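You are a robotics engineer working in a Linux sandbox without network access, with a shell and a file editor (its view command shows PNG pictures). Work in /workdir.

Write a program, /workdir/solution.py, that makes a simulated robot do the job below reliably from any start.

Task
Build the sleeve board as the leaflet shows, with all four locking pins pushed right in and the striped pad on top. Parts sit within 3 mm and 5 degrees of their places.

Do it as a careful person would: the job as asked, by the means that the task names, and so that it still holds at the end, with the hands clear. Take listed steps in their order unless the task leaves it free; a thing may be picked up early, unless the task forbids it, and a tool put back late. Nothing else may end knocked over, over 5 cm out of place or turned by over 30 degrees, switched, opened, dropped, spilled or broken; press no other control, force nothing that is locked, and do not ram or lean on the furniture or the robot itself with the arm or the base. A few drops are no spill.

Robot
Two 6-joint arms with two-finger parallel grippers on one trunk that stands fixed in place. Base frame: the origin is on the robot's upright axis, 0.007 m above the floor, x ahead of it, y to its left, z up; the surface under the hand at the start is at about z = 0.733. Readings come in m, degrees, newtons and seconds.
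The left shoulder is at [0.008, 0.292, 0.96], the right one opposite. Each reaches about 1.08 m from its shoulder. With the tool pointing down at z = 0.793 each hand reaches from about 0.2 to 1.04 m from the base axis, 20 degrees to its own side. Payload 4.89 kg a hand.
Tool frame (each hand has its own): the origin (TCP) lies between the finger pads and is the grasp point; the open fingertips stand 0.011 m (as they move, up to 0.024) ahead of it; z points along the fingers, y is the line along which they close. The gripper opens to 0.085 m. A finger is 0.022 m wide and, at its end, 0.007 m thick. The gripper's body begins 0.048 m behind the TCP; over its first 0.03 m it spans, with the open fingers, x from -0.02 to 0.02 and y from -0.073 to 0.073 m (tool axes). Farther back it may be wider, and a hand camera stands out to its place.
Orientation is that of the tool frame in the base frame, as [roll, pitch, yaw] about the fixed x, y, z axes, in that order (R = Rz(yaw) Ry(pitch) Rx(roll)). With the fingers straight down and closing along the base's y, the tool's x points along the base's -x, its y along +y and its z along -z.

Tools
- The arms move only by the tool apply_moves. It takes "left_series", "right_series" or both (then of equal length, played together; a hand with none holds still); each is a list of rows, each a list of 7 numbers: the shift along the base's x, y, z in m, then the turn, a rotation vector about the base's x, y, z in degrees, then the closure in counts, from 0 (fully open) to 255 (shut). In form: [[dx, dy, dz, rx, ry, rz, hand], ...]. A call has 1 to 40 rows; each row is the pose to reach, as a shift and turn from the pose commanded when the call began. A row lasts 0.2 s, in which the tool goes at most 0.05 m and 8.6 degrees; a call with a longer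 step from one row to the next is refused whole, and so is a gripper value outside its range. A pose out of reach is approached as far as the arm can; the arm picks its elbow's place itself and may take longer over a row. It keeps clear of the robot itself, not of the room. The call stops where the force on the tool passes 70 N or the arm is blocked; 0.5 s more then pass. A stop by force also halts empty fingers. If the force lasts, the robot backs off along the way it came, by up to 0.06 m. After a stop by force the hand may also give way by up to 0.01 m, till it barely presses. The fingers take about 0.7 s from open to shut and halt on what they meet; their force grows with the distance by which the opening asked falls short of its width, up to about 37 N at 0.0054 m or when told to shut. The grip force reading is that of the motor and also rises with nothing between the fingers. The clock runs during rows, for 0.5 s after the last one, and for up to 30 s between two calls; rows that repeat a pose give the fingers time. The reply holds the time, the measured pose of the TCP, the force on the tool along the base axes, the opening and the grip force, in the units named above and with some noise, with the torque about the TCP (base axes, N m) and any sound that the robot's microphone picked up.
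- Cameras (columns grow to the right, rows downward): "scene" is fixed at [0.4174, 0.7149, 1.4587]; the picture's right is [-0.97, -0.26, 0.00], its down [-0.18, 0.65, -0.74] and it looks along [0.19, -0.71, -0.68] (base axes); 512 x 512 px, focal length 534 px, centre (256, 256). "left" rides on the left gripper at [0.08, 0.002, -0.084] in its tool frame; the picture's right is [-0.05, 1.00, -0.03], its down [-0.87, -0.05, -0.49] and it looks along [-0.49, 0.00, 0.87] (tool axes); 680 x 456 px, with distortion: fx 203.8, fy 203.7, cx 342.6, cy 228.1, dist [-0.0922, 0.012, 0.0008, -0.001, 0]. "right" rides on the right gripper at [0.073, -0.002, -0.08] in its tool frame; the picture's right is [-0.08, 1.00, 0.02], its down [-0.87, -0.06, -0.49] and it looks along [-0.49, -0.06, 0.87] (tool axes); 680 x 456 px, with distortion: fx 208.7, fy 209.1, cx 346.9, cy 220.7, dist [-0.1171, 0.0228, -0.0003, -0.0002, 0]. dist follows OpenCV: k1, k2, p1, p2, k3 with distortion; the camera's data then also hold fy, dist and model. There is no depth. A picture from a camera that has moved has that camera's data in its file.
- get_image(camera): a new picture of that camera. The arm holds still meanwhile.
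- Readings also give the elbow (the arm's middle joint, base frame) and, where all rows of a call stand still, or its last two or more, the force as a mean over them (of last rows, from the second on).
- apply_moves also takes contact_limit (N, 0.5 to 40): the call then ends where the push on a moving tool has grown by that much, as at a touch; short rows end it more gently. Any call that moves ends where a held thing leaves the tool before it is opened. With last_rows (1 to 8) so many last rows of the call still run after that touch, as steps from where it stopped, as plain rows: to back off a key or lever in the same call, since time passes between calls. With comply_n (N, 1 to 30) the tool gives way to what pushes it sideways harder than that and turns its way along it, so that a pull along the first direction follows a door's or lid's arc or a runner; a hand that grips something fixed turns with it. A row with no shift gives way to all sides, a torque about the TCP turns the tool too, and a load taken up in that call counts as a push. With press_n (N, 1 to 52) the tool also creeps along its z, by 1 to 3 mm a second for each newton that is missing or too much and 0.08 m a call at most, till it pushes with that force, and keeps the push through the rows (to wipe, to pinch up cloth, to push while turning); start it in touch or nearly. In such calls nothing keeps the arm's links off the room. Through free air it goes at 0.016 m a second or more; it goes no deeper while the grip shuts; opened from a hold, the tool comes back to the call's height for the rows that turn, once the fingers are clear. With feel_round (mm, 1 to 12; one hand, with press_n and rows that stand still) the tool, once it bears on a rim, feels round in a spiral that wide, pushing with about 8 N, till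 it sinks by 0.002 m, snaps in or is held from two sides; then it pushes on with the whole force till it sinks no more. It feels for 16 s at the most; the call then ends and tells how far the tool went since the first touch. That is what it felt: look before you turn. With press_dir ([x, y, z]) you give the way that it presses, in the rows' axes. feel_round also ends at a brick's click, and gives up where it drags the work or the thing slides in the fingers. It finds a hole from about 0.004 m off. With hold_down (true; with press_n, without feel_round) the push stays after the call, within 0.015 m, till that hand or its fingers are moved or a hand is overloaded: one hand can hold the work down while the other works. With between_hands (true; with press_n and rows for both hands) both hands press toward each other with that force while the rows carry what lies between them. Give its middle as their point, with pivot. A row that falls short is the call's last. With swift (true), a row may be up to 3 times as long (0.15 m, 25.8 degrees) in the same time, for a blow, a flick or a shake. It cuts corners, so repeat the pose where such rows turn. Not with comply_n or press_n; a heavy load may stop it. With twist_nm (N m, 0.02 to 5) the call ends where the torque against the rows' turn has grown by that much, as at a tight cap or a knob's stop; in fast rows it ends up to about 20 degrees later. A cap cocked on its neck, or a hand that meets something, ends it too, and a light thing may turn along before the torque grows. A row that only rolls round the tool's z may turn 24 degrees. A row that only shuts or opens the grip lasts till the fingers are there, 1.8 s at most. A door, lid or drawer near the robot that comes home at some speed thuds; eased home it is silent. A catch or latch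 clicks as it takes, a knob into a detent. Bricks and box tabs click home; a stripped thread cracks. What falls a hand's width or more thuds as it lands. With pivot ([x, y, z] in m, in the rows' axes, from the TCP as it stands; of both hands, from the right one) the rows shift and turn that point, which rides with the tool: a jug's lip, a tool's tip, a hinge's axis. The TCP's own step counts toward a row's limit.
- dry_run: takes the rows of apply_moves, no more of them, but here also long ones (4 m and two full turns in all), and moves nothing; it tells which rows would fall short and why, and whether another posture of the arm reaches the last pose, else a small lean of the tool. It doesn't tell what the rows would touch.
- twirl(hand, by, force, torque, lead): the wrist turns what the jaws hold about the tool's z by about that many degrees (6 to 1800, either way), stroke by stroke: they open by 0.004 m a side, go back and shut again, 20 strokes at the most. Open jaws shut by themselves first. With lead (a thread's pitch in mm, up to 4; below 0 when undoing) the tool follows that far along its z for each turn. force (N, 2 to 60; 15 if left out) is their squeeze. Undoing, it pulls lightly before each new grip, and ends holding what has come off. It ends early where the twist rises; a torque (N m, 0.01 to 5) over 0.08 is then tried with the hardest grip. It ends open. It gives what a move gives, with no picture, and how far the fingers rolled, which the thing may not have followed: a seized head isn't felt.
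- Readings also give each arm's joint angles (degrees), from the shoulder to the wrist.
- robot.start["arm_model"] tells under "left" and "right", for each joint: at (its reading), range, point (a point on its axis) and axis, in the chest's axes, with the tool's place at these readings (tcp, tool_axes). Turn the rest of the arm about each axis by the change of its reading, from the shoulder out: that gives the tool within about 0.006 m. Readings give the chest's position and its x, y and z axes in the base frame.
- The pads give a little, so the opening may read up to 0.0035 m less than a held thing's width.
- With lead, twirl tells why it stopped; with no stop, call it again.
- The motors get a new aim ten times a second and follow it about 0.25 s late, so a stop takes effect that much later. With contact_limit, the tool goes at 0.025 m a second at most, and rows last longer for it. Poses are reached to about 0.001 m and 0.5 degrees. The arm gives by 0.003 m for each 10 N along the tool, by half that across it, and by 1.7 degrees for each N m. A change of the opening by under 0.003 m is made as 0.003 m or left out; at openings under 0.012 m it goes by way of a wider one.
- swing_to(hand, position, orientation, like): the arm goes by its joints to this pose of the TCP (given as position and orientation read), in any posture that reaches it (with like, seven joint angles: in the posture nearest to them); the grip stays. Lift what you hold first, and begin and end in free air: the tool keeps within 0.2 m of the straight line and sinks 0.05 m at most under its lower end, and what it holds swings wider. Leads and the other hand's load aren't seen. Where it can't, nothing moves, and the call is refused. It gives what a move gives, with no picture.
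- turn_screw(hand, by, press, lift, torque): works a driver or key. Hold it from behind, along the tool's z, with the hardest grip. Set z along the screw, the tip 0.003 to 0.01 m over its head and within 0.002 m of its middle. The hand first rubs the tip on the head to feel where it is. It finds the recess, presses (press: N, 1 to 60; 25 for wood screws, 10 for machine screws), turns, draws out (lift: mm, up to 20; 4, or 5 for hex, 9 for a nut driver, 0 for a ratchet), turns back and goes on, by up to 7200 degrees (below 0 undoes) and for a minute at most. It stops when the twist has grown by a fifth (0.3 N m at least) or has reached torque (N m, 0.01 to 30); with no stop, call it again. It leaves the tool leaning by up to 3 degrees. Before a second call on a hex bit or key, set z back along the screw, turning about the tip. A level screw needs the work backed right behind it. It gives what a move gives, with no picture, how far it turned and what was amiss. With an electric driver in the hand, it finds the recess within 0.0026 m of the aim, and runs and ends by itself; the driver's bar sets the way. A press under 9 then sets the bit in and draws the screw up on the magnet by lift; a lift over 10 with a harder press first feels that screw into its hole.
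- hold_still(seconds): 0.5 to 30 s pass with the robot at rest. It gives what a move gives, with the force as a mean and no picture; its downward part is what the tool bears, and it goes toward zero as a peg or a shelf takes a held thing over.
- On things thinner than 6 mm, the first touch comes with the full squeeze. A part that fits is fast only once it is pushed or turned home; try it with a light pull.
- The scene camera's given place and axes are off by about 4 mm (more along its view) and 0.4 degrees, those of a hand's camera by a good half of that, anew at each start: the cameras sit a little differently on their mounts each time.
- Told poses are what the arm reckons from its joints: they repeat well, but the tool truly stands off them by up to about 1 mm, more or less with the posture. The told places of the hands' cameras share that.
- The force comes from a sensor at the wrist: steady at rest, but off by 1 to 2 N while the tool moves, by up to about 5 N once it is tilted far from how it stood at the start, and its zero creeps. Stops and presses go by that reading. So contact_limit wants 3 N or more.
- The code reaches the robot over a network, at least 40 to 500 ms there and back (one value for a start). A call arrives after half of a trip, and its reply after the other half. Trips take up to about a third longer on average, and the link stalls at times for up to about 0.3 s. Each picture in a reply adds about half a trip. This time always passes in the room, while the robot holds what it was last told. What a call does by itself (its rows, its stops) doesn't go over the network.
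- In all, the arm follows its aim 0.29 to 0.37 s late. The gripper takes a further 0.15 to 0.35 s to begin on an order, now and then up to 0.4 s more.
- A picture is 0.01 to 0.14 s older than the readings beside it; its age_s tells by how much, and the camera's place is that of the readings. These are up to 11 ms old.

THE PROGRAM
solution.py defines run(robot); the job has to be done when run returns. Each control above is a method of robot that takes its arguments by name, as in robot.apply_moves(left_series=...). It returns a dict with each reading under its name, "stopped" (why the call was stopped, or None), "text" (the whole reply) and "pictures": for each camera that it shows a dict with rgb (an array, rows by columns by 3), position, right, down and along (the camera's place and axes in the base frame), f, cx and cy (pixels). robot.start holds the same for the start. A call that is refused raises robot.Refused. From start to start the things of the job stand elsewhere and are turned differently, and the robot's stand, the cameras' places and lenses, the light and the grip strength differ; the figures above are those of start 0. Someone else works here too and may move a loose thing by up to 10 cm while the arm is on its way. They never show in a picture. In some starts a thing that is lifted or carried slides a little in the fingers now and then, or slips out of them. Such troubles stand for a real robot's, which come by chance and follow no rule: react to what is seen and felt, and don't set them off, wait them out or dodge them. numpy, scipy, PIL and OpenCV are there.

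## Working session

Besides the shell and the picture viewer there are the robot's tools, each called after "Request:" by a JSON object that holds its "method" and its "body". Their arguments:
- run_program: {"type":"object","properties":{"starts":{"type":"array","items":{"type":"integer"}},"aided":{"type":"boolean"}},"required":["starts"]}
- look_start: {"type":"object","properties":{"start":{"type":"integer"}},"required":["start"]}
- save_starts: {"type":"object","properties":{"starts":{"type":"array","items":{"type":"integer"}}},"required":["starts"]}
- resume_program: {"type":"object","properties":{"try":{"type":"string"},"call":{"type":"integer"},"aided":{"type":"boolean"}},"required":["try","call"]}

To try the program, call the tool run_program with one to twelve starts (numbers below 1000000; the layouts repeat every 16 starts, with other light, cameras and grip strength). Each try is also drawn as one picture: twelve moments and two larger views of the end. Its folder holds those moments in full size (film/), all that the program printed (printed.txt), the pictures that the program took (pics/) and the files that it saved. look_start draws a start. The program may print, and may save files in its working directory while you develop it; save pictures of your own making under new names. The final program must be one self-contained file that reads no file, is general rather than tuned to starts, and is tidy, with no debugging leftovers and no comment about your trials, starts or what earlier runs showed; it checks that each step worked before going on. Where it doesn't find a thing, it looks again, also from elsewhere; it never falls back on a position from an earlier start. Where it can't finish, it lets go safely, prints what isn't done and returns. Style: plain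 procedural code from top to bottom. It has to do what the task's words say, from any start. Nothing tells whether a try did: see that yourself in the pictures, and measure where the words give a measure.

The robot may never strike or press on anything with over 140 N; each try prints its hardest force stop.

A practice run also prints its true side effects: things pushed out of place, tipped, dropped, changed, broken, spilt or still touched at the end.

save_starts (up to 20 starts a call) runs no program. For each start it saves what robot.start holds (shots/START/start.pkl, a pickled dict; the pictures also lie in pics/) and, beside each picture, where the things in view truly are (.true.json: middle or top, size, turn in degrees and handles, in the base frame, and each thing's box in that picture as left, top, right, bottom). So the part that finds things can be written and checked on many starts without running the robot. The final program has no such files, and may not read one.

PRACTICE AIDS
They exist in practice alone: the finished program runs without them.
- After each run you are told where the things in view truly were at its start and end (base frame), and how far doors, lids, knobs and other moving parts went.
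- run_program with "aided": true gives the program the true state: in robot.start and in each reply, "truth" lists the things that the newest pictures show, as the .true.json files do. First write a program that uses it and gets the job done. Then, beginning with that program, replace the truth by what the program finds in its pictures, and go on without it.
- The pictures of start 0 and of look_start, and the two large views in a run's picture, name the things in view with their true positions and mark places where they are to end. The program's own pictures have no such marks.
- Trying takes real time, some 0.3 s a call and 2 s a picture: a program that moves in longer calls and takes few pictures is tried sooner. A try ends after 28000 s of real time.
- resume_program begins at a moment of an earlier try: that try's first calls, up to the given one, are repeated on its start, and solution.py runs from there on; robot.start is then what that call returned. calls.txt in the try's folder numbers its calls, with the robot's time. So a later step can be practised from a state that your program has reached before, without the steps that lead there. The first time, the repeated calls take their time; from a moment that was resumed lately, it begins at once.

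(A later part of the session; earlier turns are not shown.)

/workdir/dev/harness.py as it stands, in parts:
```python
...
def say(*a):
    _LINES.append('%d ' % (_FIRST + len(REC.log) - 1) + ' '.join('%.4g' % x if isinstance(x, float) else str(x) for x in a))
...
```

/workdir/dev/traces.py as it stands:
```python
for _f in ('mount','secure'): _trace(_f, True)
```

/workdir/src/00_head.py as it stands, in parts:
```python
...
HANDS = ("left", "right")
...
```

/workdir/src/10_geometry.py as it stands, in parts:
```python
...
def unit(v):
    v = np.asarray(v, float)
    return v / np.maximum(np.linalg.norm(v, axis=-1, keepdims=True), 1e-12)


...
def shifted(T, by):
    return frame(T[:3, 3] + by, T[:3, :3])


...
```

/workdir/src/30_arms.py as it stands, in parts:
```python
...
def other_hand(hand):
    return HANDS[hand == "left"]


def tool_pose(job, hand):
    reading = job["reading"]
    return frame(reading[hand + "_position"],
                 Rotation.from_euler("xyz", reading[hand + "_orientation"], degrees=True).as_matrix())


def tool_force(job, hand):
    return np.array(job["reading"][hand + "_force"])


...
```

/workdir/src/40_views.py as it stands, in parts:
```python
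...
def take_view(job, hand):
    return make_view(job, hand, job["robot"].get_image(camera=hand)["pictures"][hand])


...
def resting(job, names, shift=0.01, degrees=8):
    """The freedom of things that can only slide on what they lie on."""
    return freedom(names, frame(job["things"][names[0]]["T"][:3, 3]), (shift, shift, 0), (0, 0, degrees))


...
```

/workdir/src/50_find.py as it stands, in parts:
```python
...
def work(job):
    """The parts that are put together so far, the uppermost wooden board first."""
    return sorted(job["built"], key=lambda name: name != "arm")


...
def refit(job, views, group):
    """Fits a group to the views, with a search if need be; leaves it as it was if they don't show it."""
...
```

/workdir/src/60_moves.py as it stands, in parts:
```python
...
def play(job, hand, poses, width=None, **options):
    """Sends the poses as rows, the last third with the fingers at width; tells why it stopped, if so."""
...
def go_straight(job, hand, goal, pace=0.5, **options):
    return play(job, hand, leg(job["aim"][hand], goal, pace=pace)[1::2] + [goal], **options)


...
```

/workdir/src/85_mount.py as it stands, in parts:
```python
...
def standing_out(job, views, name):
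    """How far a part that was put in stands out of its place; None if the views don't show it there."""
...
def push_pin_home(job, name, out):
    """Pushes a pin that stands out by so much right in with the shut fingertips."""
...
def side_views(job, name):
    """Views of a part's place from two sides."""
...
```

```bash
cd /workdir && dev/tr 021_start11 | cut -c1-200 | head -120; cat dev/tr; cat dev/make.py
```

```text
39 0.7439 0.9996 {'left': ([-0.3, 0.7, 9.1, 4.4, 3.2, 6.1]), 'right': ([-0.7, 0.2, 3.3, 2.5, -0.5, 1.9])} missing set()
39 >> mount post
39 plan left [ 0. -0. -1.]
41 refit post 1 [(0.76), (0.72)] [-0.3 0.3 -0. ] [-0. -0. -0.3]
44 width 0.03199 0.0319 [0. 0.3 0.7]
49 refit post 2 [(0.84), (0.79)] [-0.2 -0.2 -1.1] [-0.4 -0.1 -0.1]
49 refit base 2 [(0.97)] [-0.3 0.2 -0. ] [-0. -0. -0.]
50 at [ 0.3 -0.1 24. ] F [ 0. -0.1 -0.9] ['contact_limit'] 
51 at [ 0.1 0.8 -0.3] F [-0.1 0.3 1. ] ['contact_limit'] CONTACT
53 mount post -> None
53 >> secure post
55 refit base 2 [(0.92)] [-0.1 -0.2 -0. ] [ 0. -0. -0.]
55 out post [84.8 -0.1 74.8 -0.1]
55 secure post -> None
55 >> mount knee
55 plan left [-0. -0. -1.]
57 refit knee 1 [(0.66), (0.61)] [ 0.8 -0. -0.1] [ 0. -0. 0.2]
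60 width 0.03199 0.0319 [-0.7 0.7 0.8]
66 refit knee 2 [(0.85)] [-0.3 0.5 -0.8] [ 1. 1.5 -0.1]
66 refit base 2 [(0.86)] [-0.4 -0.7 -0. ] [ 0. -0. -0.]
67 at [ 0.1 -0.8 24.1] F [-0.1 0.1 -2.2] ['contact_limit'] 
68 at [ 0. -0.1 -0.1] F [-0.2 -0.1 -1.9] ['contact_limit'] CONTACT
70 mount knee -> None
70 >> secure knee
72 refit base 2 [(0.86)] [-0.8 -0.6 -0. ] [ 0. -0. -0.]
72 out knee [83.3 0. 73.5 0. ]
72 secure knee -> None
72 >> mount pin 1
72 plan right [ 1. -0. 0.3]
72 ERR pin 1 [ 0.2 -1.8 -0.2] -98 90
74 refit pin 1 1 [(0.96)] [-0. 1.6 -0.6] [ 1.4 0. -0. ]
77 width 0.01599 0.016 [1. 0.2 0.7]
82 refit pin 1 2 [(0.76), (0.81)] [-5.1 -0.2 -3.4] [0.3 2.2 0.7]
82 refit base 2 [(0.81), (0.77)] [1.3 0.9 0. ] [ 0. -0. -0.]
82 ERR pin 1 [-2.2 0.4 2. ] -97 90
86 bear left [-6.2 2. 51. ] 0.4155 0
86 at [ 0.2 -65.1 0.5] F [-0.4 0.9 -0.3] ['press_n', 'press_dir', 'hold_down'] 
87 at [ 0. -55.3 0.8] F [-1.4 4.3 -1.5] ['contact_limit'] CONTACT
89 at [ -0.7 -52.3 0.8] F [ 1.3 -3.7 -2.2] [] 
90 at [ -0.8 -45.7 0.5] F [-0.1 2.4 -1.5] ['contact_limit'] CONTACT
91 at [ -1.1 -45. 1. ] F [-0.1 0.9 -2. ] ['contact_limit'] CONTACT
92 at [-1. 4.8 1.4] F [ 0.6 -17. -1.5] ['contact_limit'] 
97 mount pin 1 -> None
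97 >> secure pin 1
99 refit base 2 [(0.15), (0.8)] [-0.7 9.1 -0. ] [-0. 0. -0.3]
99 out pin 1 [76.3 1.2 66.3 1.3]
99 ERR pin 1 [ 2.1 -1.3 -0.1] -97 89
99 secure pin 1 -> None
99 >> mount pin 2
99 plan right [ 1. -0. 0.3]
101 refit pin 2 1 [(0.96)] [-0. -0. -1.5] [ 0.9 0. -0. ]
104 width 0.01599 0.016 [ 0.8 -0.4 0. ]
109 refit pin 2 2 [(0.8), (0.83)] [ 0.1 -0.6 0.7] [ 0.1 -0.8 -0.8]
109 refit base 2 [(0.9)] [ 0.1 -0.2 0. ] [-0. -0. 0.]
113 bear left [-5.4 3.5 51. ] 0.1158 0
113 at [ -0.1 -64.5 0.7] F [-0.3 0.4 -0.1] ['press_n', 'press_dir', 'hold_down'] 
114 at [ 0. -52.5 0.3] F [-1. 2.7 -1.8] ['contact_limit'] CONTACT
115 at [ -0.3 -50.2 0.3] F [-0.8 2.9 -2.4] ['contact_limit'] CONTACT
116 at [ -0.1 -43.8 0.8] F [-0.4 2.5 -1.7] ['contact_limit'] CONTACT
117 at [-0.4 3.8 0.6] F [ -0.1 -20.1 2.2] ['contact_limit'] 
122 mount pin 2 -> None
122 >> secure pin 2
124 refit base 2 [(0.86)] [-1.5 3.2 -0. ] [ 0. -0. -0.]
124 out pin 2 [53.1 1.5 82.6 6.6]
124 ERR pin 2 [ 8.1 -0.5 -0.1] -97 91
130 refit base 2 [(0.92)] [-0.1 -0.1 -0. ] [-0. -0. 0.]
130 refit base 2 [(0.92)] [ 0. 0. -0.] [ 0. -0. 0.]
130 out pin 2 [76.2 0.5 90. 6.1]
130 ERR pin 2 [ 8.1 -0.3 -0.1] -97 91
135 bear right [-5.1 -0.9 50.3] -0.5842 0
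147 refit base 2 [(0.93)] [1.1 5. 0. ] [-0. -0. 0.1]
147 refit base 2 [(0.93)] [ 0. 0.1 -0. ] [ 0. -0. -0.]
147 out pin 2 [65. 0.6 90. 5.9]
147 ERR pin 2 [ 8.1 -0.9 0.9] -97 89
152 bear right [-4.3 -1. 49.8] -0.6842 0
164 refit base 2 [(0.86)] [1.4 4. 0. ] [ 0. -0. -0.]
164 refit base 2 [(0.9)] [-0.3 0.8 -0. ] [-0. -0. 0.1]
164 out pin 2 [65. 0.5 79.7 6.7]
164 ERR pin 2 [ 6.8 -0.7 0.9] -97 88
169 bear right [-2.9 -0.1 50.6] -0.7842 0
175 secure pin 2 -> None
175 >> mount arm
175 plan left [-0. 0. -1.]
175 ERR arm [-5.2 1.1 -0.1] -111 0
178 refit arm 1 [(0.23), (0.95)] [-0.5 5.9 -0. ] [-0. -0. 3.]
181 width 0.05232 0.0528 [0. 0.4 0.7]
186 refit arm 2 [(0.97)] [-0.5 0. 0.2] [ 0.1 0.1 -0.3]
186 refit base 2 [(0.9)] [1.7 4.8 0. ] [-0. -0. 0.1]
187 at [ 0.4 0.1 23.9] F [-0.3 -0. -1.9] ['contact_limit'] 
188 at [0.1 0.5 0.4] F [-0.4 -0.1 -0.6] ['contact_limit'] CONTACT
190 mount arm -> None
190 >> secure arm
192 refit arm 2 [(0.94)] [0.3 0.4 0. ] [-0. -0. -0.]
192 out arm [94.5 0.3 84.5 0.2]
192 secure arm -> None
192 >> mount pin 3
192 plan right [1. 0. 0.3]
194 refit pin 3 1 [(0.93)] [-0. -1. -1.2] [-1.3 0. 0. ]
197 width 0.01599 0.0156 [ 1.4 -0.4 0.2]
203 refit pin 3 2 [(0.9)] [-1.9 -0.1 -1.2] [ 0.1 1.4 -0. ]
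203 refit arm 2 [(0.9)] [-0.2 -0.2 0. ] [-0. -0. 0.1]
207 bear left [-6.5 -2.4 50.1] -0.1672 45
207 at [ 0.5 -64.8 0.7] F [-1. 1. -0.1] ['press_n', 'press_dir', 'hold_down'] 
208 at [ 0. -54.1 0.6] F [-1.1 0.7 -0.8] ['contact_limit'] CONTACT
209 at [ -1.2 -50.7 0.1] F [ 0.5 -4.2 -3.5] ['press_n', 'press_dir', 'feel_round'] 
210 at [ -2. -46.7 1. ] F [-0.7 1.7 -0.5] ['contact_limit'] CONTACT
211 at [ -2.2 -45.4 1.2] F [-0.1 1.4 -1. ] ['contact_limit'] CONTACT
212 at [ -2.5 -31. 1.3] F [-0.8 -0.1 -0.9] ['contact_limit'] CONTACT
219 refit pin 3 2 [(0.72), (0.66)] [0.6 0. 0.7] [ 0.1 -0.9 -0. ]
219 refit arm 2 [(0.92)] [-1.4 2.9 -0. ] [-0. -0. 0.2]
223 bear left [-6. -1.9 50.2] -0.2672 45
223 at [ 0.5 -64. 0.6] F [-0.4 1.1 -0.8] ['press_n', 'press_dir', 'hold_down'] 
224 at [ -0.1 -52.5 0.3] F [-0.2 1.7 -1.2] ['contact_limit'] CONTACT
225 at [ -0.4 -50.9 0.2] F [-0.7 1.6 -0.9] ['contact_limit'] CONTACT
226 at [ -0.5 -48.5 0.7] F [-1.3 2.5 -1.3] ['contact_limit'] CONTACT
227 at [-1. 4.9 0.7] F [ -0.2 -17. 3.3] ['contact_limit'] 
231 mount pin 3 -> None
231 >> secure pin 3
233 refit arm 2 [(0.91)] [-1.2 4.2 -0. ] [-0. -0. 0.]
233 out pin 3 [83.1 0.5 79.8 0.8]
#!/bin/bash
cat $(ls -d /workdir/runs/$1* | tail -1)/trace.txt | sed 's/np.float64//g;s/array//g;s/the force on the tool changed by as much/CONTACT/;s/  */ /g' | cut -c1-170
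"""make.py [final] | [extra.py ...] [run call]  -> solution.py"""
import sys,glob,pickle,base64
a=sys.argv[1:]
src=''.join(open(f).read() for f in sorted(glob.glob('/workdir/src/*.py')))
if a==['final']: open('/workdir/solution.py','w').write(''.join(l for l in src.splitlines(True) if not l.rstrip().endswith('# DEV')).rstrip()+'\n'); sys.exit()
while a and a[0].endswith('.py'): src+=open('/workdir/dev/'+a.pop(0)).read()
first,state=0,''
if a:
    d=sorted(glob.glob('/workdir/runs/'+a[0]+'*'))[-1]; first=int(a[1]); tag,blob=pickle.load(open(d+'/snaps.pkl','rb'))['snaps'][first]; state=base64.b64encode(blob).decode(); print(d,tag)
src+=f'\n_FIRST={first}\n_STATE={state!r}\n_TRACES={open("/workdir/dev/traces.py").read()!r}\n'+open('/workdir/dev/harness.py').read()
compile(src,'s','exec'); open('/workdir/solution.py','w').write(src)
```

```bash
cd /workdir && cat dev/harness.py dev/calls.py dev/fake.py
```

```text
# ---- dev harness (not part of the final program)
import pickle as _pickle, time as _time, zlib as _zlib, base64 as _b64
np.set_printoptions(precision=1, suppress=True, linewidth=200)
class _Rec:
    def __init__(s, robot):
        s._r = robot; s.start = robot.start; s.Refused = robot.Refused; s.log = [('start', {}, s._strip(robot.start))]; s.truth = robot.start.get('truth')
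    def _strip(s, r):
        r = dict(r); r['pictures'] = {k: {a: b for a, b in v.items() if a != 'rgb'} for k, v in r.get('pictures', {}).items()}; return r
    def __getattr__(s, name):
        def call(**kw):
            try:
                r = getattr(s._r, name)(**kw)
            except s._r.Refused as e:
                s.log.append((name, kw, {'refused': str(e)})); print('REFUSED', name, e); raise
            s.log.append((name, kw, s._strip(r))); s.truth = r.get('truth', s.truth)
            return r
        return call
_SNAPS = {}; _LINES = []
def say(*a):
    _LINES.append('%d ' % (_FIRST + len(REC.log) - 1) + ' '.join('%.4g' % x if isinstance(x, float) else str(x) for x in a))
def diff(A, B):
    D = inverse(A) @ B
    return '%s %s' % (D[:3, 3] * 1000, rotvec(D[:3, :3]))
def _snap(job, tag):
    _SNAPS[_FIRST + len(REC.log) - 1] = (tag, _zlib.compress(_pickle.dumps({k: v for k, v in job.items() if k not in ('robot', 'reading')})))
def _trace(fname, snap=False):
    inner = globals().get(fname)
    if not inner: return
    def outer(job, *a, **k):
        short = [x for x in a if isinstance(x, (str, int))]
        if snap: _snap(job, (fname, *short)); say('>>', fname, *short)
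        r = inner(job, *a, **k)
        say('  ', fname, *short, '->', r if isinstance(r, (bool, np.bool_, str, float, type(None))) else type(r).__name__)
        return r
    globals()[fname] = outer
exec(_TRACES)
_run = run
def run(robot):
    global REC
    REC = rec = _Rec(robot); t0 = _time.time(); c0 = _time.process_time()
    try:
        if _STATE:
            job = _pickle.loads(_zlib.decompress(_b64.b64decode(_STATE))); job.update(robot=rec, reading=rec.start)
            globals().get('resume', build)(job)
        else:
            _run(rec)
    finally:
        _pickle.dump(rec.log, open('rec.pkl', 'wb')); _pickle.dump(dict(first=_FIRST, snaps=_SNAPS), open('snaps.pkl', 'wb'))
        open('trace.txt', 'w').write('\n'.join(_LINES) + '\n')
        print('real %.0f s, cpu %.0f s' % (_time.time() - t0, _time.process_time() - c0))
_KIND = {'base': 'base board', 'arm': 'arm board', 'pad': 'striped pad', 'post': 'straight post', 'knee': 'knee post', 'pin': 'locking pin', 'dowel': 'dowel', 'holder': 'post holder', 'rest': 'pin rest'}
def _check(job, *names):
    out = []
    for n in names:
        th = job['things'][n]; c = SHAPES[th['kind']]['corners']; mid = (c.min(0) + c.max(0)) / 2 - Z * .0015 * (n == 'base'); m = place(th['T'], mid * job['scale'])
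        ts = [t for t in REC.truth or () if t['name'] == _KIND[th['kind']]]
        if ts:
            t = min(ts, key=lambda t: np.linalg.norm(m - t['centre'])); e = (m - t['centre']) * 1000
            if abs(e).max() > 1.6: out += [n, e, t['yaw'], t['tilt']]
    if out: say('   ERR', *out)
"""calls.py run a b [names]: short log of calls"""
from at import *
r,a,b=sys.argv[1],int(sys.argv[2]),int(sys.argv[3]); d=rundir(r); L=pickle.load(open(d+'/rec.pkl','rb')); f=pickle.load(open(d+'/snaps.pkl','rb'))['first']
np.set_printoptions(precision=1); last={}
for i in range(a,min(b+1,f+len(L))):
    n,k,x=L[i-f]; h=next((h for h in HANDS if h+'_series' in k),None)
    o=[i,x.get('clock')]
    if 'refused' in x: print(i,x); continue
    if h: o+=[h[0],len(k[h+'_series']),{a:b for a,b in k.items() if 'series' not in a and a!='press_dir'} or '',np.array(x[h+'_position'])*1000,'w%.1f'%(x[h+'_width']*1000),'F',x['left_force'],x['right_force'],(x['stopped'] or '')[:int(os.environ.get('W',22))]]
    else: o+=[n,*k.values()]
    if 'heard' in x.get('text',''): o+=[l for l in x['text'].split('\n') if 'heard' in l]
    for w in sys.argv[4:]:
        t=[(t['centre'],t['yaw'],t['tilt']) for t in x.get('truth',[]) if t['name'].startswith(w)]
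        new=[q for q in t if q not in last.get(w,[])]
        if new: o+=[w,*new]
        last[w]=last.get(w,[])+new
    print(' '.join(map(str,o)).replace("'",'').replace(', ',','))
"""fake.py run ...: planning test with an ideal robot. env SEEDS (perturbed copies), DROP (prob), V verbose"""
from top import *
import time, t1 as M
class Fake:
    class Refused(Exception): pass
    def __init__(s,job): s.job=job; s.r=dict(job['reading']); s.r['pictures']={}; s.t=0; s.grip=None; s.ymin=0; s.xmin=1
    def apply_moves(s,**k):
        h=next(h for h in HANDS if h+'_series' in k); rows=np.array(k[h+'_series']); A=s.job['aim'][h]; r=dict(s.r); s.t+=.2*len(rows)+.8
        for row in rows:
            T=frame(A[:3,3]+row[:3],turn(row[3:6],1)@A[:3,:3]); p,rad=arm_points(s.job,h,T,.05); s.ymin=min(s.ymin,(p[:,1]-rad).min()); s.xmin=min(s.xmin,p[rad==0,0].min())
        r[h+'_position']=T[:3,3]-.003*Z*('press_n' in k); r[h+'_orientation']=Rotation.from_matrix(T[:3,:3]).as_euler('xyz',degrees=True)
        w=FULL_OPENING*(1-row[6]/255)
        if row[6]==255 and s.grip and s.grip[0]==h: w=s.grip[1]
        r[h+'_width']=w; r[h+'_force']=[0,0,k.get('press_n',0)]; r['stopped']=None; s.r=r; return r
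V=os.environ.get('V'); notes=[]
M.say=lambda *a: (print(*a) if V else None); M._check=lambda *a:None; M.print=lambda *a: notes.append(str(a[0]))
M.take_view=lambda job,h:dict(hand=h); M.standing_out=lambda *a:0
def refit(job,views,g):
    if len(views)<2 and job['load'] and g['names'][0] not in job['built']: notes.append('noside '+g['names'][0])
    return True
M.refit=refit
_take,_let,_line=M.take,M.let_go,M.line_up
def take(job,n,p):
    T=job['things'][n]['T']@p['grip']; notes.append('%s%s:%s%d'%('MOVE ' if 'spot' in p else '',n[0]+n[-1],p['hand'][0],angle_between(T[:3,2],-Z)+.5)); job['robot'].grip=(p['hand'],p['width'])
    try: _take(job,n,p)
    except Setback: job['robot'].grip=None; raise
def let_go(job,h): job['robot'].grip=None; _let(job,h)
def line_up(job,n,p):
    if rng.random()<float(os.environ.get('DROP',0)):
        a,b=middle_of(job,n),put_pose(job,n,p)[0][:3,3]; th=job['things'][n]; L=LIES[th['kind']]; t=rng.random()
        for i in range(999):
            R=turn(Z,rng.random()*360 if SHAPES[th['kind']]['radius']<.15 else heading(th['T'][:,0])+10*rng.normal())@L[rng.integers(len(L))]; c=SHAPES[th['kind']]['corners']*job['scale']@R.T
            T=frame(np.r_[(a+t*(b-a))[:2]+(.02+.001*i)*rng.normal(size=2),job['table']-c[:,2].min()],R)
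            if room_for_thing(job,n,T)>0 and on_map(job['bare'],T[:3,3]): break
        th['T']=T; notes.append('DROP'); job['robot'].grip=None; del job['load'][p['hand']]; go_straight(job,p['hand'],shifted(job['aim'][p['hand']],.05*Z)); M.lose(job,n); raise Setback('')
    _line(job,n,p)
def push_home(job,n,p):
    put,way=put_pose(job,n,p); go_straight(job,p['hand'],shifted(put,-.5*way*(n in DOWELS))); return True
def set_down(job,n,p): go_straight(job,p['hand'],put_pose(job,n,p)[0]); job['things'][n]['T']=p['spot']; M.let_go(job,p['hand'])
def push(job,h,way,limit):
    if h in job['load']: go_straight(job,h,shifted(job['aim'][h],Z*(job['table']-corners_of(job,job['things'][job['load'][h][0]])[:,2].min())))
_lose=M.lose; kept={}
def lose(job,n): kept[n]=job['things'][n]; _lose(job,n)
def look_for(job,n):
    k=len(M.views_round(job,job['lost'][n])); job['things'][n]=kept[n]
    if k<3: notes.append(f'only {k} views')
for f in (take,let_go,push_home,set_down,push,lose,look_for,line_up): setattr(M,f.__name__,f)
def start(r,seed):
    global rng; rng=np.random.default_rng(seed+1000*int(r.split('start')[1])); d=rundir(r); S=pickle.load(open(d+'/snaps.pkl','rb')); k=min(S['snaps']); job=pickle.loads(zlib.decompress(S['snaps'][k][1]))
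    job['reading']=[x[2] for x in pickle.load(open(d+'/rec.pkl','rb'))[:k+1] if 'left_position' in x[2]][-1]; job.update(secured=[],hindered=[]); job['robot']=Fake(job)
    for c in sorted(S['snaps']):
        for n,t in pickle.loads(zlib.decompress(S['snaps'][c][1]))['things'].items():
            if n not in job['things']: job['things'][n]=truth_things([t for x in pickle.load(open(d+'/rec.pkl','rb'))[:k] for t in x[2].get('truth',[]) if KIND.get(t['name'])==n][:1],job['scale']).get(n,t)
    if 'bounds' not in job:
        for l in ('bare','top','clutter','workplace'): job[l]=job[l][16:]
        job['clutter'][:22]=0; corners=np.vstack([corners_of(job,t) for t in job['things'].values()]); reach=np.vstack([OWN_SPACE,corners+(.28,.21,0),corners-(0,.21,0)]); job['bounds']=reach.min(0),reach.max(0)
    if seed:
        f=rng.uniform(.93,1.08)/job['scale']; dz=rng.uniform(.73,.75)-job['table']
        for t in job['things'].values(): t['T']=shifted(t['T'],Z*(dz+(f-1)*(t['T'][2,3]-job['table'])))
        job['scale']*=f; job['table']+=dz
        for i in range(int(os.environ.get('MOVED',0))):
            n=rng.choice(os.environ.get('WHO',','.join(ORDER)).split(',')); th=job['things'][n]
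            for i in range(99):
                T=shifted(th['T'],turn(Z,rng.random()*360)@X*rng.uniform(.03,.1))
                if room_for_thing(job,n,T)>0.005 and on_map(job['bare'],corners_of(job,dict(th,T=T))).all():
                    if n in PINS: T=frame(np.r_[T[:2,3],job['table']+.0098*job['scale']],turn(Z,heading(T[:,2]))@LIES['pin'][0])
                    notes.append(f"({n} moved {(T-th['T'])[:2,3]})"); th['T']=T; break
    return job
def latest(r): return r if 'start' in r else os.path.basename(os.path.dirname([f for f in sorted(glob.glob(f'/workdir/runs/*/snaps.pkl')) if int(f.split('start')[1].split('/')[0])%16==int(r) and pickle.load(open(f,'rb'))['first']==0 and pickle.load(open(f,'rb'))['snaps']][-1]))
if __name__=='__main__':
  for r in sys.argv[1:]:
    r=latest(r)
    for seed in eval(os.environ.get('SEEDS','[0]')):
        notes.clear(); job=start(r,seed); t0=time.time(); M.build(job); M.withdraw(job); ok=len(job['secured'])==10
        short=[n for n in notes if n and (os.environ.get('ALL') or ':' not in n or 'MOVE' in n or int(n.split(':')[1][1:])>25)]
        print(r[9:],seed,'OK' if ok else 'FAIL','%ds y%.2f x%.2f'%(time.time()-t0,job['robot'].ymin,job['robot'].xmin),'; '.join(k+('' if c==1 else f' x{c}') for k,g in itertools.groupby(short) for c in [len(list(g))])[:260],flush=True)
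```

```bash
cd /workdir && dev/tr 021_start11 | cut -c1-150 | sed -n '121,175p'; for r in runs/018* runs/019* runs/02*; do [ -f $r/trace.txt ] || continue; echo -n "$(basename $r): "; dev/tr $(basename $r)/ 2>/dev/null | awk '/>> mount pin/{p=1} /-> None|SETBACK/{p=0} p&&/ at /' | python3 -c "
import sys,re
o=[]
for l in sys.stdin:
    m=re.findall(r'\[([^\]]*)\]',l); y=float(m[0].split()[1]); f=float(m[1].split()[1])
    o.append('|' if y<-58 and 'hold' in l else '%d%s'%(round(y),'c' if 'CONTACT' in l else '(%d)'%f))
print(' '.join(o))"; done
```

```text
233 secure pin 3 -> None
233 >> mount pin 4
233 plan right [ 1. -0. 0.3]
235 refit pin 4 1 [(0.8), (0.89)] [ 0. -1. 0.9] [1.1 0. 0. ]
238 width 0.01599 0.0156 [1.5 0.3 0. ]
243 refit pin 4 2 [(0.68), (0.67)] [-0.6 0. -0.7] [ 0.2 1.1 -0. ]
243 refit arm 2 [(0.91)] [-0.5 -0.2 -0. ] [-0. -0. 0.1]
247 bear left [-5.9 -1.9 49.9] -0.2672 45
247 at [ 0.2 -65.3 0.4] F [-1. 0.9 0.3] ['press_n', 'press_dir', 'hold_down'] 
248 at [ -0. -33.3 0.2] F [-1.4 4.1 -1.1] ['contact_limit'] CONTACT
249 at [ -0.7 -31.9 0.6] F [-0.4 2.4 -0.4] ['contact_limit'] CONTACT
250 at [ -0.9 -28.9 0.6] F [-1. 3.7 0.3] ['contact_limit'] CONTACT
251 at [-0.9 4.4 0.9] F [ -1.3 -17.2 1.8] ['contact_limit'] 
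256 mount pin 4 -> None
256 >> secure pin 4
258 refit arm 2 [(0.9)] [-1.2 3.8 -0. ] [-0. -0. 0.2]
258 out pin 4 [98.4 1. 85.1 1. ]
258 secure pin 4 -> None
258 >> mount dowel 1
258 plan right [ 0. -0. -1.]
260 refit dowel 1 1 [(0.89)] [-0.1 -0.2 0. ] [ 0. -0. -0.6]
263 width 0.012 0.0122 [0.8 0.1 1.4]
269 refit dowel 1 2 [(0.76), (0.61)] [ 0.5 -0.9 -2.4] [3.2 1.9 0. ]
269 refit arm 2 [(0.94)] [ 0.2 -0.1 0. ] [ 0. 0. -0.1]
269 ERR dowel 1 [ 0.9 -0.1 -1.9] 173 0
270 at [ 0.2 -0.3 17.5] F [-0.6 0.6 0.9] ['contact_limit'] 
274 at [ 0.1 -0.6 -1.5] F [-1.6 2.4 3.4] [] 
276 mount dowel 1 -> None
276 >> secure dowel 1
278 refit arm 2 [(0.93)] [ 0.9 -0.7 0. ] [-0. -0. 0.3]
278 out dowel 1 [77.3 -0.2 67.3 -0.2]
282 bear right [ 1.6 -1. 48.8] -0.8796 0
285 secure dowel 1 -> None
285 >> mount dowel 2
285 plan right [ 0. -0. -1.]
287 refit dowel 2 1 [(0.87)] [ 0. -0.3 -0. ] [-0. 0. -0.8]
290 width 0.012 0.0122 [0.7 0.4 0.7]
295 refit dowel 2 2 [(0.79), (0.77)] [-0.1 0.1 1.3] [-0.1 0. -0. ]
295 refit arm 2 [(0.95)] [ 0.9 -1.6 0. ] [-0. -0. 0.1]
296 at [ 0.3 -0.2 16.6] F [-0.3 0.5 0.4] ['contact_limit'] 
299 at [ 0.7 -1.2 0.5] F [-2.1 1.5 3.8] [] 
301 mount dowel 2 -> None
301 >> secure dowel 2
303 refit arm 2 [(0.94)] [-1.3 -0.7 -0. ] [ 0. 0. -0.3]
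303 out dowel 2 [79.4 -0.3 69.4 -0.3]
307 bear right [-1.1 -4.6 51.2] -2.78 0
310 secure dowel 2 -> None
310 >> mount pad
310 plan right [ 0. -0. -1.]
312 refit pad 1 [(0.96)] [-0.2 -0.1 -0. ] [-0. -0. 0.]
315 width 0.05232 0.0528 [0.7 1. 1.5]
320 refit pad 2 [(0.87)] [ 0.7 0.1 -0.2] [-1.4 -0.3 -0.1]
320 refit arm 2 [(0.86)] [0.2 0.2 0. ] [-0. -0. 0.]
320 ERR pad [ 0.2 -1.8 0.7] -97 0
321 at [-0.1 -0.3 16.8] F [-0.5 0.7 -0.4] ['contact_limit'] 
018_start0: 
018_start2: 
018_start5: 
018_start8: 
019_start10: 
019_start12: 
019_start2: 
019_start4: 
019_start7: 
020_start1: 
020_start3: 
020_start6: 
020_start9: 
021_start11: 
021_start13: 
021_start14: 
021_start15: 
```

```bash
cd /workdir && cat > dev/pins.py <<'E'
"""pins.py runprefix...: pin pushes (depth, c=contact, (force))"""
import sys,re,glob,os
for pre in sys.argv[1:]:
  for f in sorted(glob.glob('/workdir/runs/'+pre+'*/trace.txt')):
    o=[];p=0
    for l in open(f):
        if '>> mount pin' in l: p=1
        elif '>> ' in l: p=0
        if ' out pin' in l: v=list(map(float,re.findall(r'\[([^\]]*)\]',l)[0].split())); o.append('=%.1f'%(v[1] if v[0]>v[2] else v[3]))
        if p and ' at ' in l:
            m=re.findall(r'\[([^\]]*)\]',l); y=float(m[0].split()[1]); F=float(m[1].split()[1])
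            o.append('|' if y<-58 and 'hold' in l else '%d%s'%(round(y),'c' if 'changed by' in l else 'f' if 'feel' in l else '(%d)'%F))
    print(f.split('/')[-2],' '.join(o))
E
python3 dev/pins.py 018 019 02
```

```text
Traceback (most recent call last):
  File "/workdir/dev/pins.py", line 9, in <module>
    if ' out pin' in l: v=list(map(float,re.findall(r'\[([^\]]*)\]',l)[0].split())); o.append('=%.1f'%(v[1] if v[0]>v[2] else v[3]))
                          ~~~~^^^^^^^^^^^^^^^^^^^^^^^^^^^^^^^^^^^^^^^^^^^^^^^^^^^^^
ValueError: could not convert string to float: '[94.7'
```

```bash
cd /workdir/dev && export OPENBLAS_NUM_THREADS=1 && python3 calls.py 021_start11 110 141 | cut -c1-190
```

```text
110 304.0 r 3 {contact_limit: 8} [431.   -8.2 774.9] w16.0 F [-0.4,1.1,0.5] [0.5,0.0,0.1] 
111 312.2 l 34  [557.  -23.6 925. ] w0.0 F [0.2,0.2,0.7] [0.6,0.3,0.0] 
112 314.5 l 4 {contact_limit: 5} [557.5 -23.5 898.6] w0.0 F [0.1,0.7,0.4] [0.7,0.3,0.0] 
113 316.7 l 6 {press_n: 50,hold_down: True} [557.  -23.3 895.7] w0.0 F [-5.4,3.5,51.0] [0.4,0.3,-0.1] 
114 319.4 r 37 {contact_limit: 9} [442.3  -9.5 774.8] w16.0 F [0.7,1.3,49.4] [2.8,0.7,-1.8] stopped in row 9 (righ
115 321.2 r 33 {contact_limit: 12} [444.6  -9.5 774.8] w16.0 F [3.9,0.8,48.7] [3.0,0.4,-2.4] stopped in row 5 (righ
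116 323.7 r 32 {contact_limit: 16} [450.9 -10.4 775.3] w16.0 F [6.6,0.5,48.5] [2.5,0.1,-1.7] stopped in row 8 (righ
117 330.3 r 28 {contact_limit: 22} [498.2 -15.9 775.1] w16.0 F [11.3,-1.1,47.7] [-19.9,2.5,2.2] 
118 331.9 r 1  [503.8 -16.5 775.1] w30.0 F [10.1,-0.8,48.8] [-6.1,0.6,-0.5] 
119 333.4 r 4  [502.4 -16.6 788.6] w30.0 F [6.8,0.4,48.9] [1.3,0.4,-1.0] 
120 335.0 l 3  [558.2 -22.7 896.1] w0.0 F [4.3,-1.8,9.9] [-0.9,0.8,1.5] 
121 336.6 l 3  [557.7 -22.4 896.3] w0.0 F [3.5,-1.5,2.2] [-0.9,0.6,1.7] 
122 338.4 l 4  [556.8 -21.6 925.2] w0.0 F [0.3,0.4,0.1] [0.9,-0.2,-0.1] 
123 None get_image left
124 None get_image right
125 344.7 l 17  [ 358.2  420.4 1043.1] w0.0 F [0.2,0.0,0.6] [1.0,0.0,-0.7] 
126 347.6 r 9  [467.5 -39.1 859.3] w84.7 F [0.4,0.2,0.5] [-0.6,0.9,-1.3] 
127 None get_image right
128 351.6 r 12  [ 359.7 -420.4 1043.9] w84.7 F [0.3,0.2,0.6] [0.8,0.2,0.7] 
129 355.1 l 12  [477.9  18.6 858.4] w84.7 F [-0.5,1.4,0.4] [0.5,0.0,0.6] 
130 None get_image left
131 361.5 l 10  [452.8  -9.2 813.1] w0.0 F [0.3,0.6,0.4] [0.3,0.3,0.6] 
132 364.3 l 4 {contact_limit: 8} [462.3 -10.3 774.9] w0.0 F [-0.2,0.8,0.7] [0.5,0.2,0.5] 
133 368.1 r 13  [560.9 -22.7 925.4] w0.0 F [-0.2,0.6,0.7] [1.0,-0.3,0.8] 
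134 370.4 r 4 {contact_limit: 5} [561.2 -22.5 898.5] w0.0 F [-0.1,0.6,1.1] [0.4,0.0,0.3] 
135 372.6 r 6 {press_n: 50,hold_down: True} [560.4 -23.  895. ] w0.0 F [-0.2,0.8,0.8] [-5.1,-0.9,50.3] 
136 375.7 l 16 {contact_limit: 12} [475.9 -11.7 774.9] w0.0 F [0.2,0.8,0.3] [6.3,0.0,48.9] stopped in row 11 (lef
137 378.5 l 9 {contact_limit: 20} [483.7 -13.3 774.1] w0.0 F [-2.1,1.0,0.4] [10.8,-2.4,48.3] stopped in row 9 (left
138 380.5 l 5  [452.5  -8.6 813.8] w45.6 F [0.3,0.8,0.2] [8.8,-2.1,48.2] 
139 382.1 r 3  [561.4 -23.7 895.7] w0.0 F [0.2,0.9,0.1] [3.6,0.0,9.5] 
140 383.7 r 3  [560.9 -24.  895.7] w0.0 F [0.4,0.6,0.4] [2.3,0.3,3.0] 
141 385.5 r 4  [560.3 -24.9 924.7] w0.0 F [0.5,0.7,0.0] [0.8,0.3,0.2] 
```

```bash
cd /workdir && sed -i "s/for l in open(f):/for l in open(f).read().replace('[[','[').replace(']\\\\n [',' ').replace(']]',']').split('\\\\n'):/" dev/pins.py && python3 dev/pins.py 018 019 02
```

```text
018_start0 | 0c =-0.7 | -1c =-1.0 | 0c =1.6 | -2c =1.5
018_start2 | 1c =0.0 | -48c -40c -25c -18c
018_start5 
018_start8 | -2c =-0.2 | -2c =-0.2 | -32c -2c =0.7 | -1c =0.7
019_start10 | 4c =-1.6
019_start12 | -67c -66(-5) -35f -34c -33c -31c | -66c -19f 0c =0.4 | 1c =-0.5 | -1c =0.7 | -2c 0c =0.7
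019_start2 | 2c =-0.2 | 4c =-0.5 | -32c 2c =0.6 | 0c =0.4
019_start4 | -51c 5c =0.1 | 2c =-0.2 | 4c =-0.6
019_start7 | -2c -2c =-0.6 | -2c -2c =-0.8 | -1c -1c =-0.1 | -1c -1c =0.1
020_start1 | -50c 0c =0.2
020_start3 | -58c -6f 1c =-0.7 | -56c -30f -24c 3c =-0.7 | 0c =0.1 | 0c =0.3
020_start6 | -2c -1c =-0.7 | 1c =-0.6 | 1c =0.0 | 2c =-0.2
020_start9 | 0c =-0.4 | 0c =-0.5 | 1c =-0.0 | -2c -2c =0.5
021_start11 | -55c -52(-3) -46c -45c 5(-17) =1.2 | -52c -50c -44c 4(-20) =6.6 =6.1 =5.9 =6.7 | -54c -51f -47c -45c -31c | -52c -51c -48c 5(-17) =0.5 | -33c -32c -29c 4(-17) =1.0
021_start13 | -57c 0c =0.7 | -1c =0.4 | -7c 0c =-0.1 | -19c 1c =-0.2
021_start14 | -51c 2c =-0.3 | -51c 2c =0.1 | -48c 3c =0.9 | 2c =1.2
021_start15 | -33c -1c =-0.2 | -2c -1c =0.3 | -1c -1c =0.7 | -1c =0.9
```

```bash
cd /workdir/dev && export OPENBLAS_NUM_THREADS=1 && python3 calls.py 021_start11 153 154 | cut -c1-190; python3 calls.py 021_start11 170 172 | cut -c1-190; cat traces.py; cat ed.py; cat at.py; ls
```

```text
153 419.1 l 16 {contact_limit: 12} [480.6 -13.6 775. ] w0.0 F [-0.1,0.8,0.5] [4.3,-0.7,51.2] stopped in row 11 (lef
154 421.8 l 9 {contact_limit: 20} [488.9 -14.2 774.4] w0.0 F [-1.8,0.4,1.3] [10.5,-1.7,49.3] stopped in row 9 (left
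170 463.9 l 16 {contact_limit: 12} [484.8 -15.3 775.1] w0.0 F [-0.2,0.3,0.7] [3.3,-0.3,49.9] stopped in row 11 (lef
171 466.8 l 10 {contact_limit: 20} [492.7 -16.3 774.3] w0.0 F [-1.3,0.6,1.4] [10.1,-1.4,48.6] stopped in row 10 (lef
172 469.5 l 5  [461.1 -11.9 812.5] w45.2 F [0.6,0.7,0.6] [8.7,-1.3,49.1] 
for _f in ('mount','secure'): _trace(_f, True)
def sub(p,*pairs):
    import glob
    p=glob.glob('/workdir/src/'+p+'*')[0]; s=open(p).read()
    for a,b in zip(pairs[::2],pairs[1::2]):
        assert s.count(a)==1,(p,a,s.count(a)); s=s.replace(a,b)
    open(p,'w').write(s)
def put(text,after=None):
    """replace (or insert after another) the top-level functions in text"""
    import glob,re
    for f in re.split(r'\n\n\n(?=def |@)',text.strip()):
        name=re.search(r'^def (\w+)',f,re.M)[1]
        for target,keep in ((name,False),(after,True)):
            hit=[(p,m) for p in sorted(glob.glob('/workdir/src/*.py')) for m in [re.search(r'^(@.*\n)?def %s\(.*\n(?:(?:[ ].*)?\n)*'%target,open(p).read(),re.M)] if m]
            if hit: break
        else: raise Exception('no place for '+name)
        p,m=hit[0]; s=open(p).read(); open(p,'w').write(s[:m.end() if keep else m.start()]+f+'\n\n\n'+s[m.end():]); after=name
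def drop(*names):
    import glob,re
    for p in glob.glob('/workdir/src/*.py'):
        s=open(p).read()
        for n in names: s=re.sub(r'^(@.*\n)?def %s\(.*\n(?:(?:[ ].*)?\n)*'%n,'',s,flags=re.M)
        open(p,'w').write(s)
from t1 import *
import t1, zlib
t1.say=say=lambda *a: print(*a)
t1._snap=lambda *a: None
def diff(A,B):
    D=inverse(A)@B; return '%s %s'%(D[:3,3]*1000,rotvec(D[:3,:3]))
t1.diff=diff
_c={}
def rundir(r): return sorted(glob.glob('/workdir/runs/'+r+('' if 'start' in r else '*')))[-1]
def getlog(r):
    d=rundir(r)
    if d not in _c: _c.clear(); _c[d]=(load(d),pickle.load(open(d+'/snaps.pkl','rb')))
    return _c[d]
def snap(r,call):
    L,S=getlog(r); k=max(c for c in S['snaps'] if c<=call); job=pickle.loads(zlib.decompress(S['snaps'][k][1]))
    job['reading']=[x[2] for x in L[:k-S['first']+1] if 'left_position' in x[2]][-1]; return job
def view_at(r,job,call):
    L,S=getlog(r); i=call-S['first']; job['reading']=[x[2] for x in L[:i+1] if 'left_position' in x[2]][-1]
    for h,(n,ih) in job['load'].items(): job['things'][n]['T']=tool_pose(job,h)@ih
    (c,p),=L[i][2]['pictures'].items(); v=make_view(job,c,p); v['truth']=L[i][2].get('truth'); return v
def piccalls(r,a=0,b=9999):
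    L,S=getlog(r); return [i+S['first'] for i,x in enumerate(L) if x[0]=='get_image' and a<=i+S['first']<=b]
def zoom(job,v,point,half=40,k=6,names=None,plain=False):
    px=project(job,v,np.array(point))[0]; u0,v0=np.rint(px).astype(int)-half
    M=np.float32([[k,0,-k*u0+(k-1)/2],[0,k,-k*v0+(k-1)/2]]); im=cv2.warpAffine(v['lens']['rgb'][...,::-1].copy(),M,(2*half*k,)*2,flags=cv2.INTER_CUBIC)
    im=np.clip(255*(im/255.)**.75,0,255).astype(np.uint8)
    for n in () if plain else names or job['things']:
        p,a=visible_edges(job,v,n)
        if len(p):
            px,nr=edge_normals(job,v,p,a); o,c=edge_offsets(v,px,nr,3)
            for q,b,cc in zip(px,o,c): cv2.circle(im,tuple(np.rint(M@np.r_[q,1]).astype(int)),1 if k>2 else 0,(0,255,0) if abs(b)<1 and cc>7 else (255,0,255),-1)
    return im[::-1,::-1].copy()
def parts(job,v,n):
    th=job['things'][n]; p,a=visible_edges(job,v,n); o,c=edge_offsets(v,*edge_normals(job,v,p,a),3) if len(p) else (np.zeros(0),)*2; sh=silhouette(job,v,th,slice(1 if th['kind']=='pin' else None))&(v['free']>0)
    return len(p),round(float(np.mean((abs(o)<1)&(c>7))),2),int(sh.sum()),round(float(v['colours'][COLOUR.get(th['kind'],'wood')][sh].mean()),2)
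at.py
base0.py
calls.py
cam.py
ed.py
exp1.py
exp2.py
exp3.py
fake.py
geofit.py
harness.py
lineup.py
load.py
make.py
mont.py
pins.py
replay.py
show.py
t1.py
t2.py
t3.py
t4.py
t5.py
t6.py
t7.py
top.py
tr
traces.py
truth.py
```

```bash
cd /workdir && cat > dev/exp4.py <<'E'

def resume(job):
    name = "pin 2"
    out = standing_out(job, [take_view(job, hand) for hand in HANDS], name)
    global push
    def push(job, hand, way, limit):
        if limit < 15: return
        R = job['things']['base']['T'][:3, :3]; o = other_hand(hand); p0 = tool_pose(job, hand)[:3, 3]; q0 = tool_pose(job, o)[:3, 3]
        go_straight(job, hand, shifted(job['aim'][hand], 0.008 * unit(way)))
        for i in range(22):
            T = shifted(job['aim'][hand], 0.002 * unit(way)); play(job, hand, [T, T, T])
            say(i, (tool_pose(job, hand)[:3, 3] - p0) @ R * 1000, tool_force(job, hand) @ R, (tool_pose(job, o)[:3, 3] - q0) @ R * 1000, tool_force(job, o) @ R)
            if np.linalg.norm(tool_force(job, hand)) > 48: break
        go_straight(job, hand, shifted(job['aim'][hand], -0.015 * unit(way)))
    push_pin_home(job, name, out)
    standing_out(job, [take_view(job, hand) for hand in HANDS], name)
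    views = side_views(job, name); refit(job, views, resting(job, work(job))); standing_out(job, views, name)
E
python3 dev/make.py exp4.py 021_start11 122
```

```text
/workdir/runs/021_start11 ('secure', 'pin 2')
```

Request:
{"method": "resume_program", "body": {"try": "021_start11", "call": 122, "aided": true}}

```text
start 11: the program ran to its end; ended at 426 s after 44 calls; force stops 0; side effects: none; picture: runs/022_start11/film.png
truly, at the start (base frame, m): base board middle [0.541, -0.083, 0.755], turned -97.0 degrees; straight post middle [0.549, 0.28, 0.806], turned -48.0 degrees; knee post middle [0.773, 0.333, 0.809], turned -63.0 degrees; arm board middle [0.672, -0.12, 0.754], turned -114.0 degrees; locking pin middle [0.502, -0.334, 0.761], turned -98.0 degrees; locking pin middle [0.495, -0.384, 0.761], turned -98.0 degrees; locking pin middle [0.489, -0.434, 0.761], turned -98.0 degrees; locking pin middle [0.482, -0.483, 0.761], turned -98.0 degrees; dowel middle [0.644, -0.382, 0.757], turned 164.0 degrees; dowel middle [0.685, -0.367, 0.757], turned -47.0 degrees; striped pad middle [0.77, -0.137, 0.754], turned -110.0 degrees; pin rest middle [0.493, -0.409, 0.754], turned -98.0 degrees; post holder middle [0.822, 0.235, 0.756], turned -56.0 degrees
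truly, at the end (base frame, m): base board middle [0.559, -0.084, 0.755], turned -97.0 degrees; straight post middle [0.576, 0.061, 0.809], turned -97.0 degrees; knee post middle [0.561, -0.06, 0.809], turned -97.0 degrees; arm board middle [0.678, -0.122, 0.754], turned -111.0 degrees; locking pin middle [0.549, 0.064, 0.757], turned -97.0 degrees; locking pin middle [0.496, -0.386, 0.761], turned -98.0 degrees; locking pin middle [0.488, -0.435, 0.761], turned -98.0 degrees; locking pin middle [0.541, -0.021, 0.757], turned -97.0 degrees; dowel middle [0.644, -0.382, 0.757], turned 164.0 degrees; dowel middle [0.685, -0.367, 0.757], turned -47.0 degrees; striped pad middle [0.77, -0.137, 0.754], turned -110.0 degrees; pin rest middle [0.493, -0.411, 0.754], turned -98.0 degrees; post holder middle [0.822, 0.235, 0.756], turned -56.0 degrees
real 199 s, cpu 6 s
```

```bash
cd /workdir && dev/tr 022
```

```text
124 refit base 2 [(0.88)] [-1.4 3. -0. ] [ 0. -0. -0.]
124 out pin 2 [47.8 1. 84.4 6.6]
124 ERR pin 2 [ 7.8 -0.6 -0.1] -97 91
130 bear right [-5.4 -1.7 50.9] -0.9842 0
132 0 [-0.3 10.9 -0.3] [-0.7 0. 0.6] [-0. 0.1 0. ] [ 1.9 -4.7 50.7]
133 1 [-0.4 12.1 -0.7] [-0.6 -0.7 0.5] [-0. 0.1 0. ] [ 2. -4.8 50.7]
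134 2 [-0.2 13.3 -0.8] [-1.1 -6.2 1. ] [0.2 0.9 0.2] [ 1.6 -3.2 50.1]
135 3 [-0.4 13.9 -1. ] [-0.1 -8.1 1.5] [-0.1 1.5 0.3] [ 0.9 -0.8 49.5]
136 4 [-0.6 15.2 -0.8] [ -1.1 -11.3 1.9] [0.2 2.5 0.2] [ 0.4 2.4 48.9]
137 5 [-0.4 16.7 -1.4] [ -1.1 -14.7 2. ] [-0. 3.5 0.1] [ 0.1 5.2 48.1]
138 6 [-0.5 18.3 -1.4] [ -1.2 -14.8 2.1] [0. 3.8 0.3] [-0.2 5.7 47.9]
139 7 [-0.7 20.5 -1.8] [ -1.5 -15.5 1.1] [0.1 4.6 0.7] [ 0.1 8.1 49.5]
140 8 [-0.6 21.2 -2. ] [ -0.5 -17. 1.2] [0.1 4.7 0.7] [-0.3 8.4 49.1]
141 9 [-1.1 23.3 -1.8] [ -1. -17.3 0.2] [-0. 5.2 0.7] [ 0.3 9.5 49.1]
142 10 [-0.9 24.3 -2.2] [ -0.4 -19.4 0.5] [-0. 5.7 0.7] [ 0.1 11. 48.3]
143 11 [-0.9 25.5 -2.2] [ -1.6 -21.7 0.9] [0.1 6.3 0.8] [-0.8 12.9 47.1]
144 12 [-0.6 27. -2.6] [ -0.8 -23.3 1.6] [0.2 6.7 0.9] [-0.7 14.1 47.2]
145 13 [-0.7 29. -3.2] [ -0.8 -24.8 1.9] [0.6 7.3 1.1] [-0.2 15.8 46.9]
146 14 [-0.8 30.9 -2.9] [ -1.1 -22.2 0.3] [0.6 7.6 1.1] [-0.3 16.3 47. ]
147 15 [-0.8 33.8 -2.7] [ -0.8 -22.2 0.5] [0.6 7.6 1.2] [-0.2 16.3 47.3]
148 16 [-0.7 35.2 -2.7] [ -1.3 -24.4 2. ] [0.6 7.5 1.4] [ 0. 16.1 47.3]
149 17 [-0.6 36.7 -2.6] [ -0.2 -25.1 0.1] [0.7 7.6 1.4] [ 0.1 16.3 47.3]
150 18 [-1. 38.8 -3.2] [ -1.2 -24. 1. ] [0.3 7.6 2. ] [ 0.9 15.6 47.9]
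151 19 [-1.4 40.6 -3.7] [ -0.3 -24. 0.8] [0.2 7.8 2.5] [ 0.3 15.5 48.2]
152 20 [-1.1 43.6 -4.1] [ -1.5 -23.7 0.5] [0.2 7.7 3.2] [ 0.3 15.5 49.8]
153 21 [-1.1 43.7 -4. ] [ -0.9 -26.5 0.6] [0.2 7.7 3.2] [ 0.7 15.7 49.7]
160 refit base 2 [(0.59), (0.83)] [1. 5.7 0. ] [0. 0. 0.1]
160 out pin 2 [100. -0.8 90. -0.8]
166 refit base 2 [(0.89)] [-0.2 -0.3 -0. ] [ 0. -0. -0.1]
166 refit base 2 [(0.89)] [-0. -0. 0.] [ 0. -0. -0.]
166 out pin 2 [98.2 -1.6 88.2 -1.6]
```

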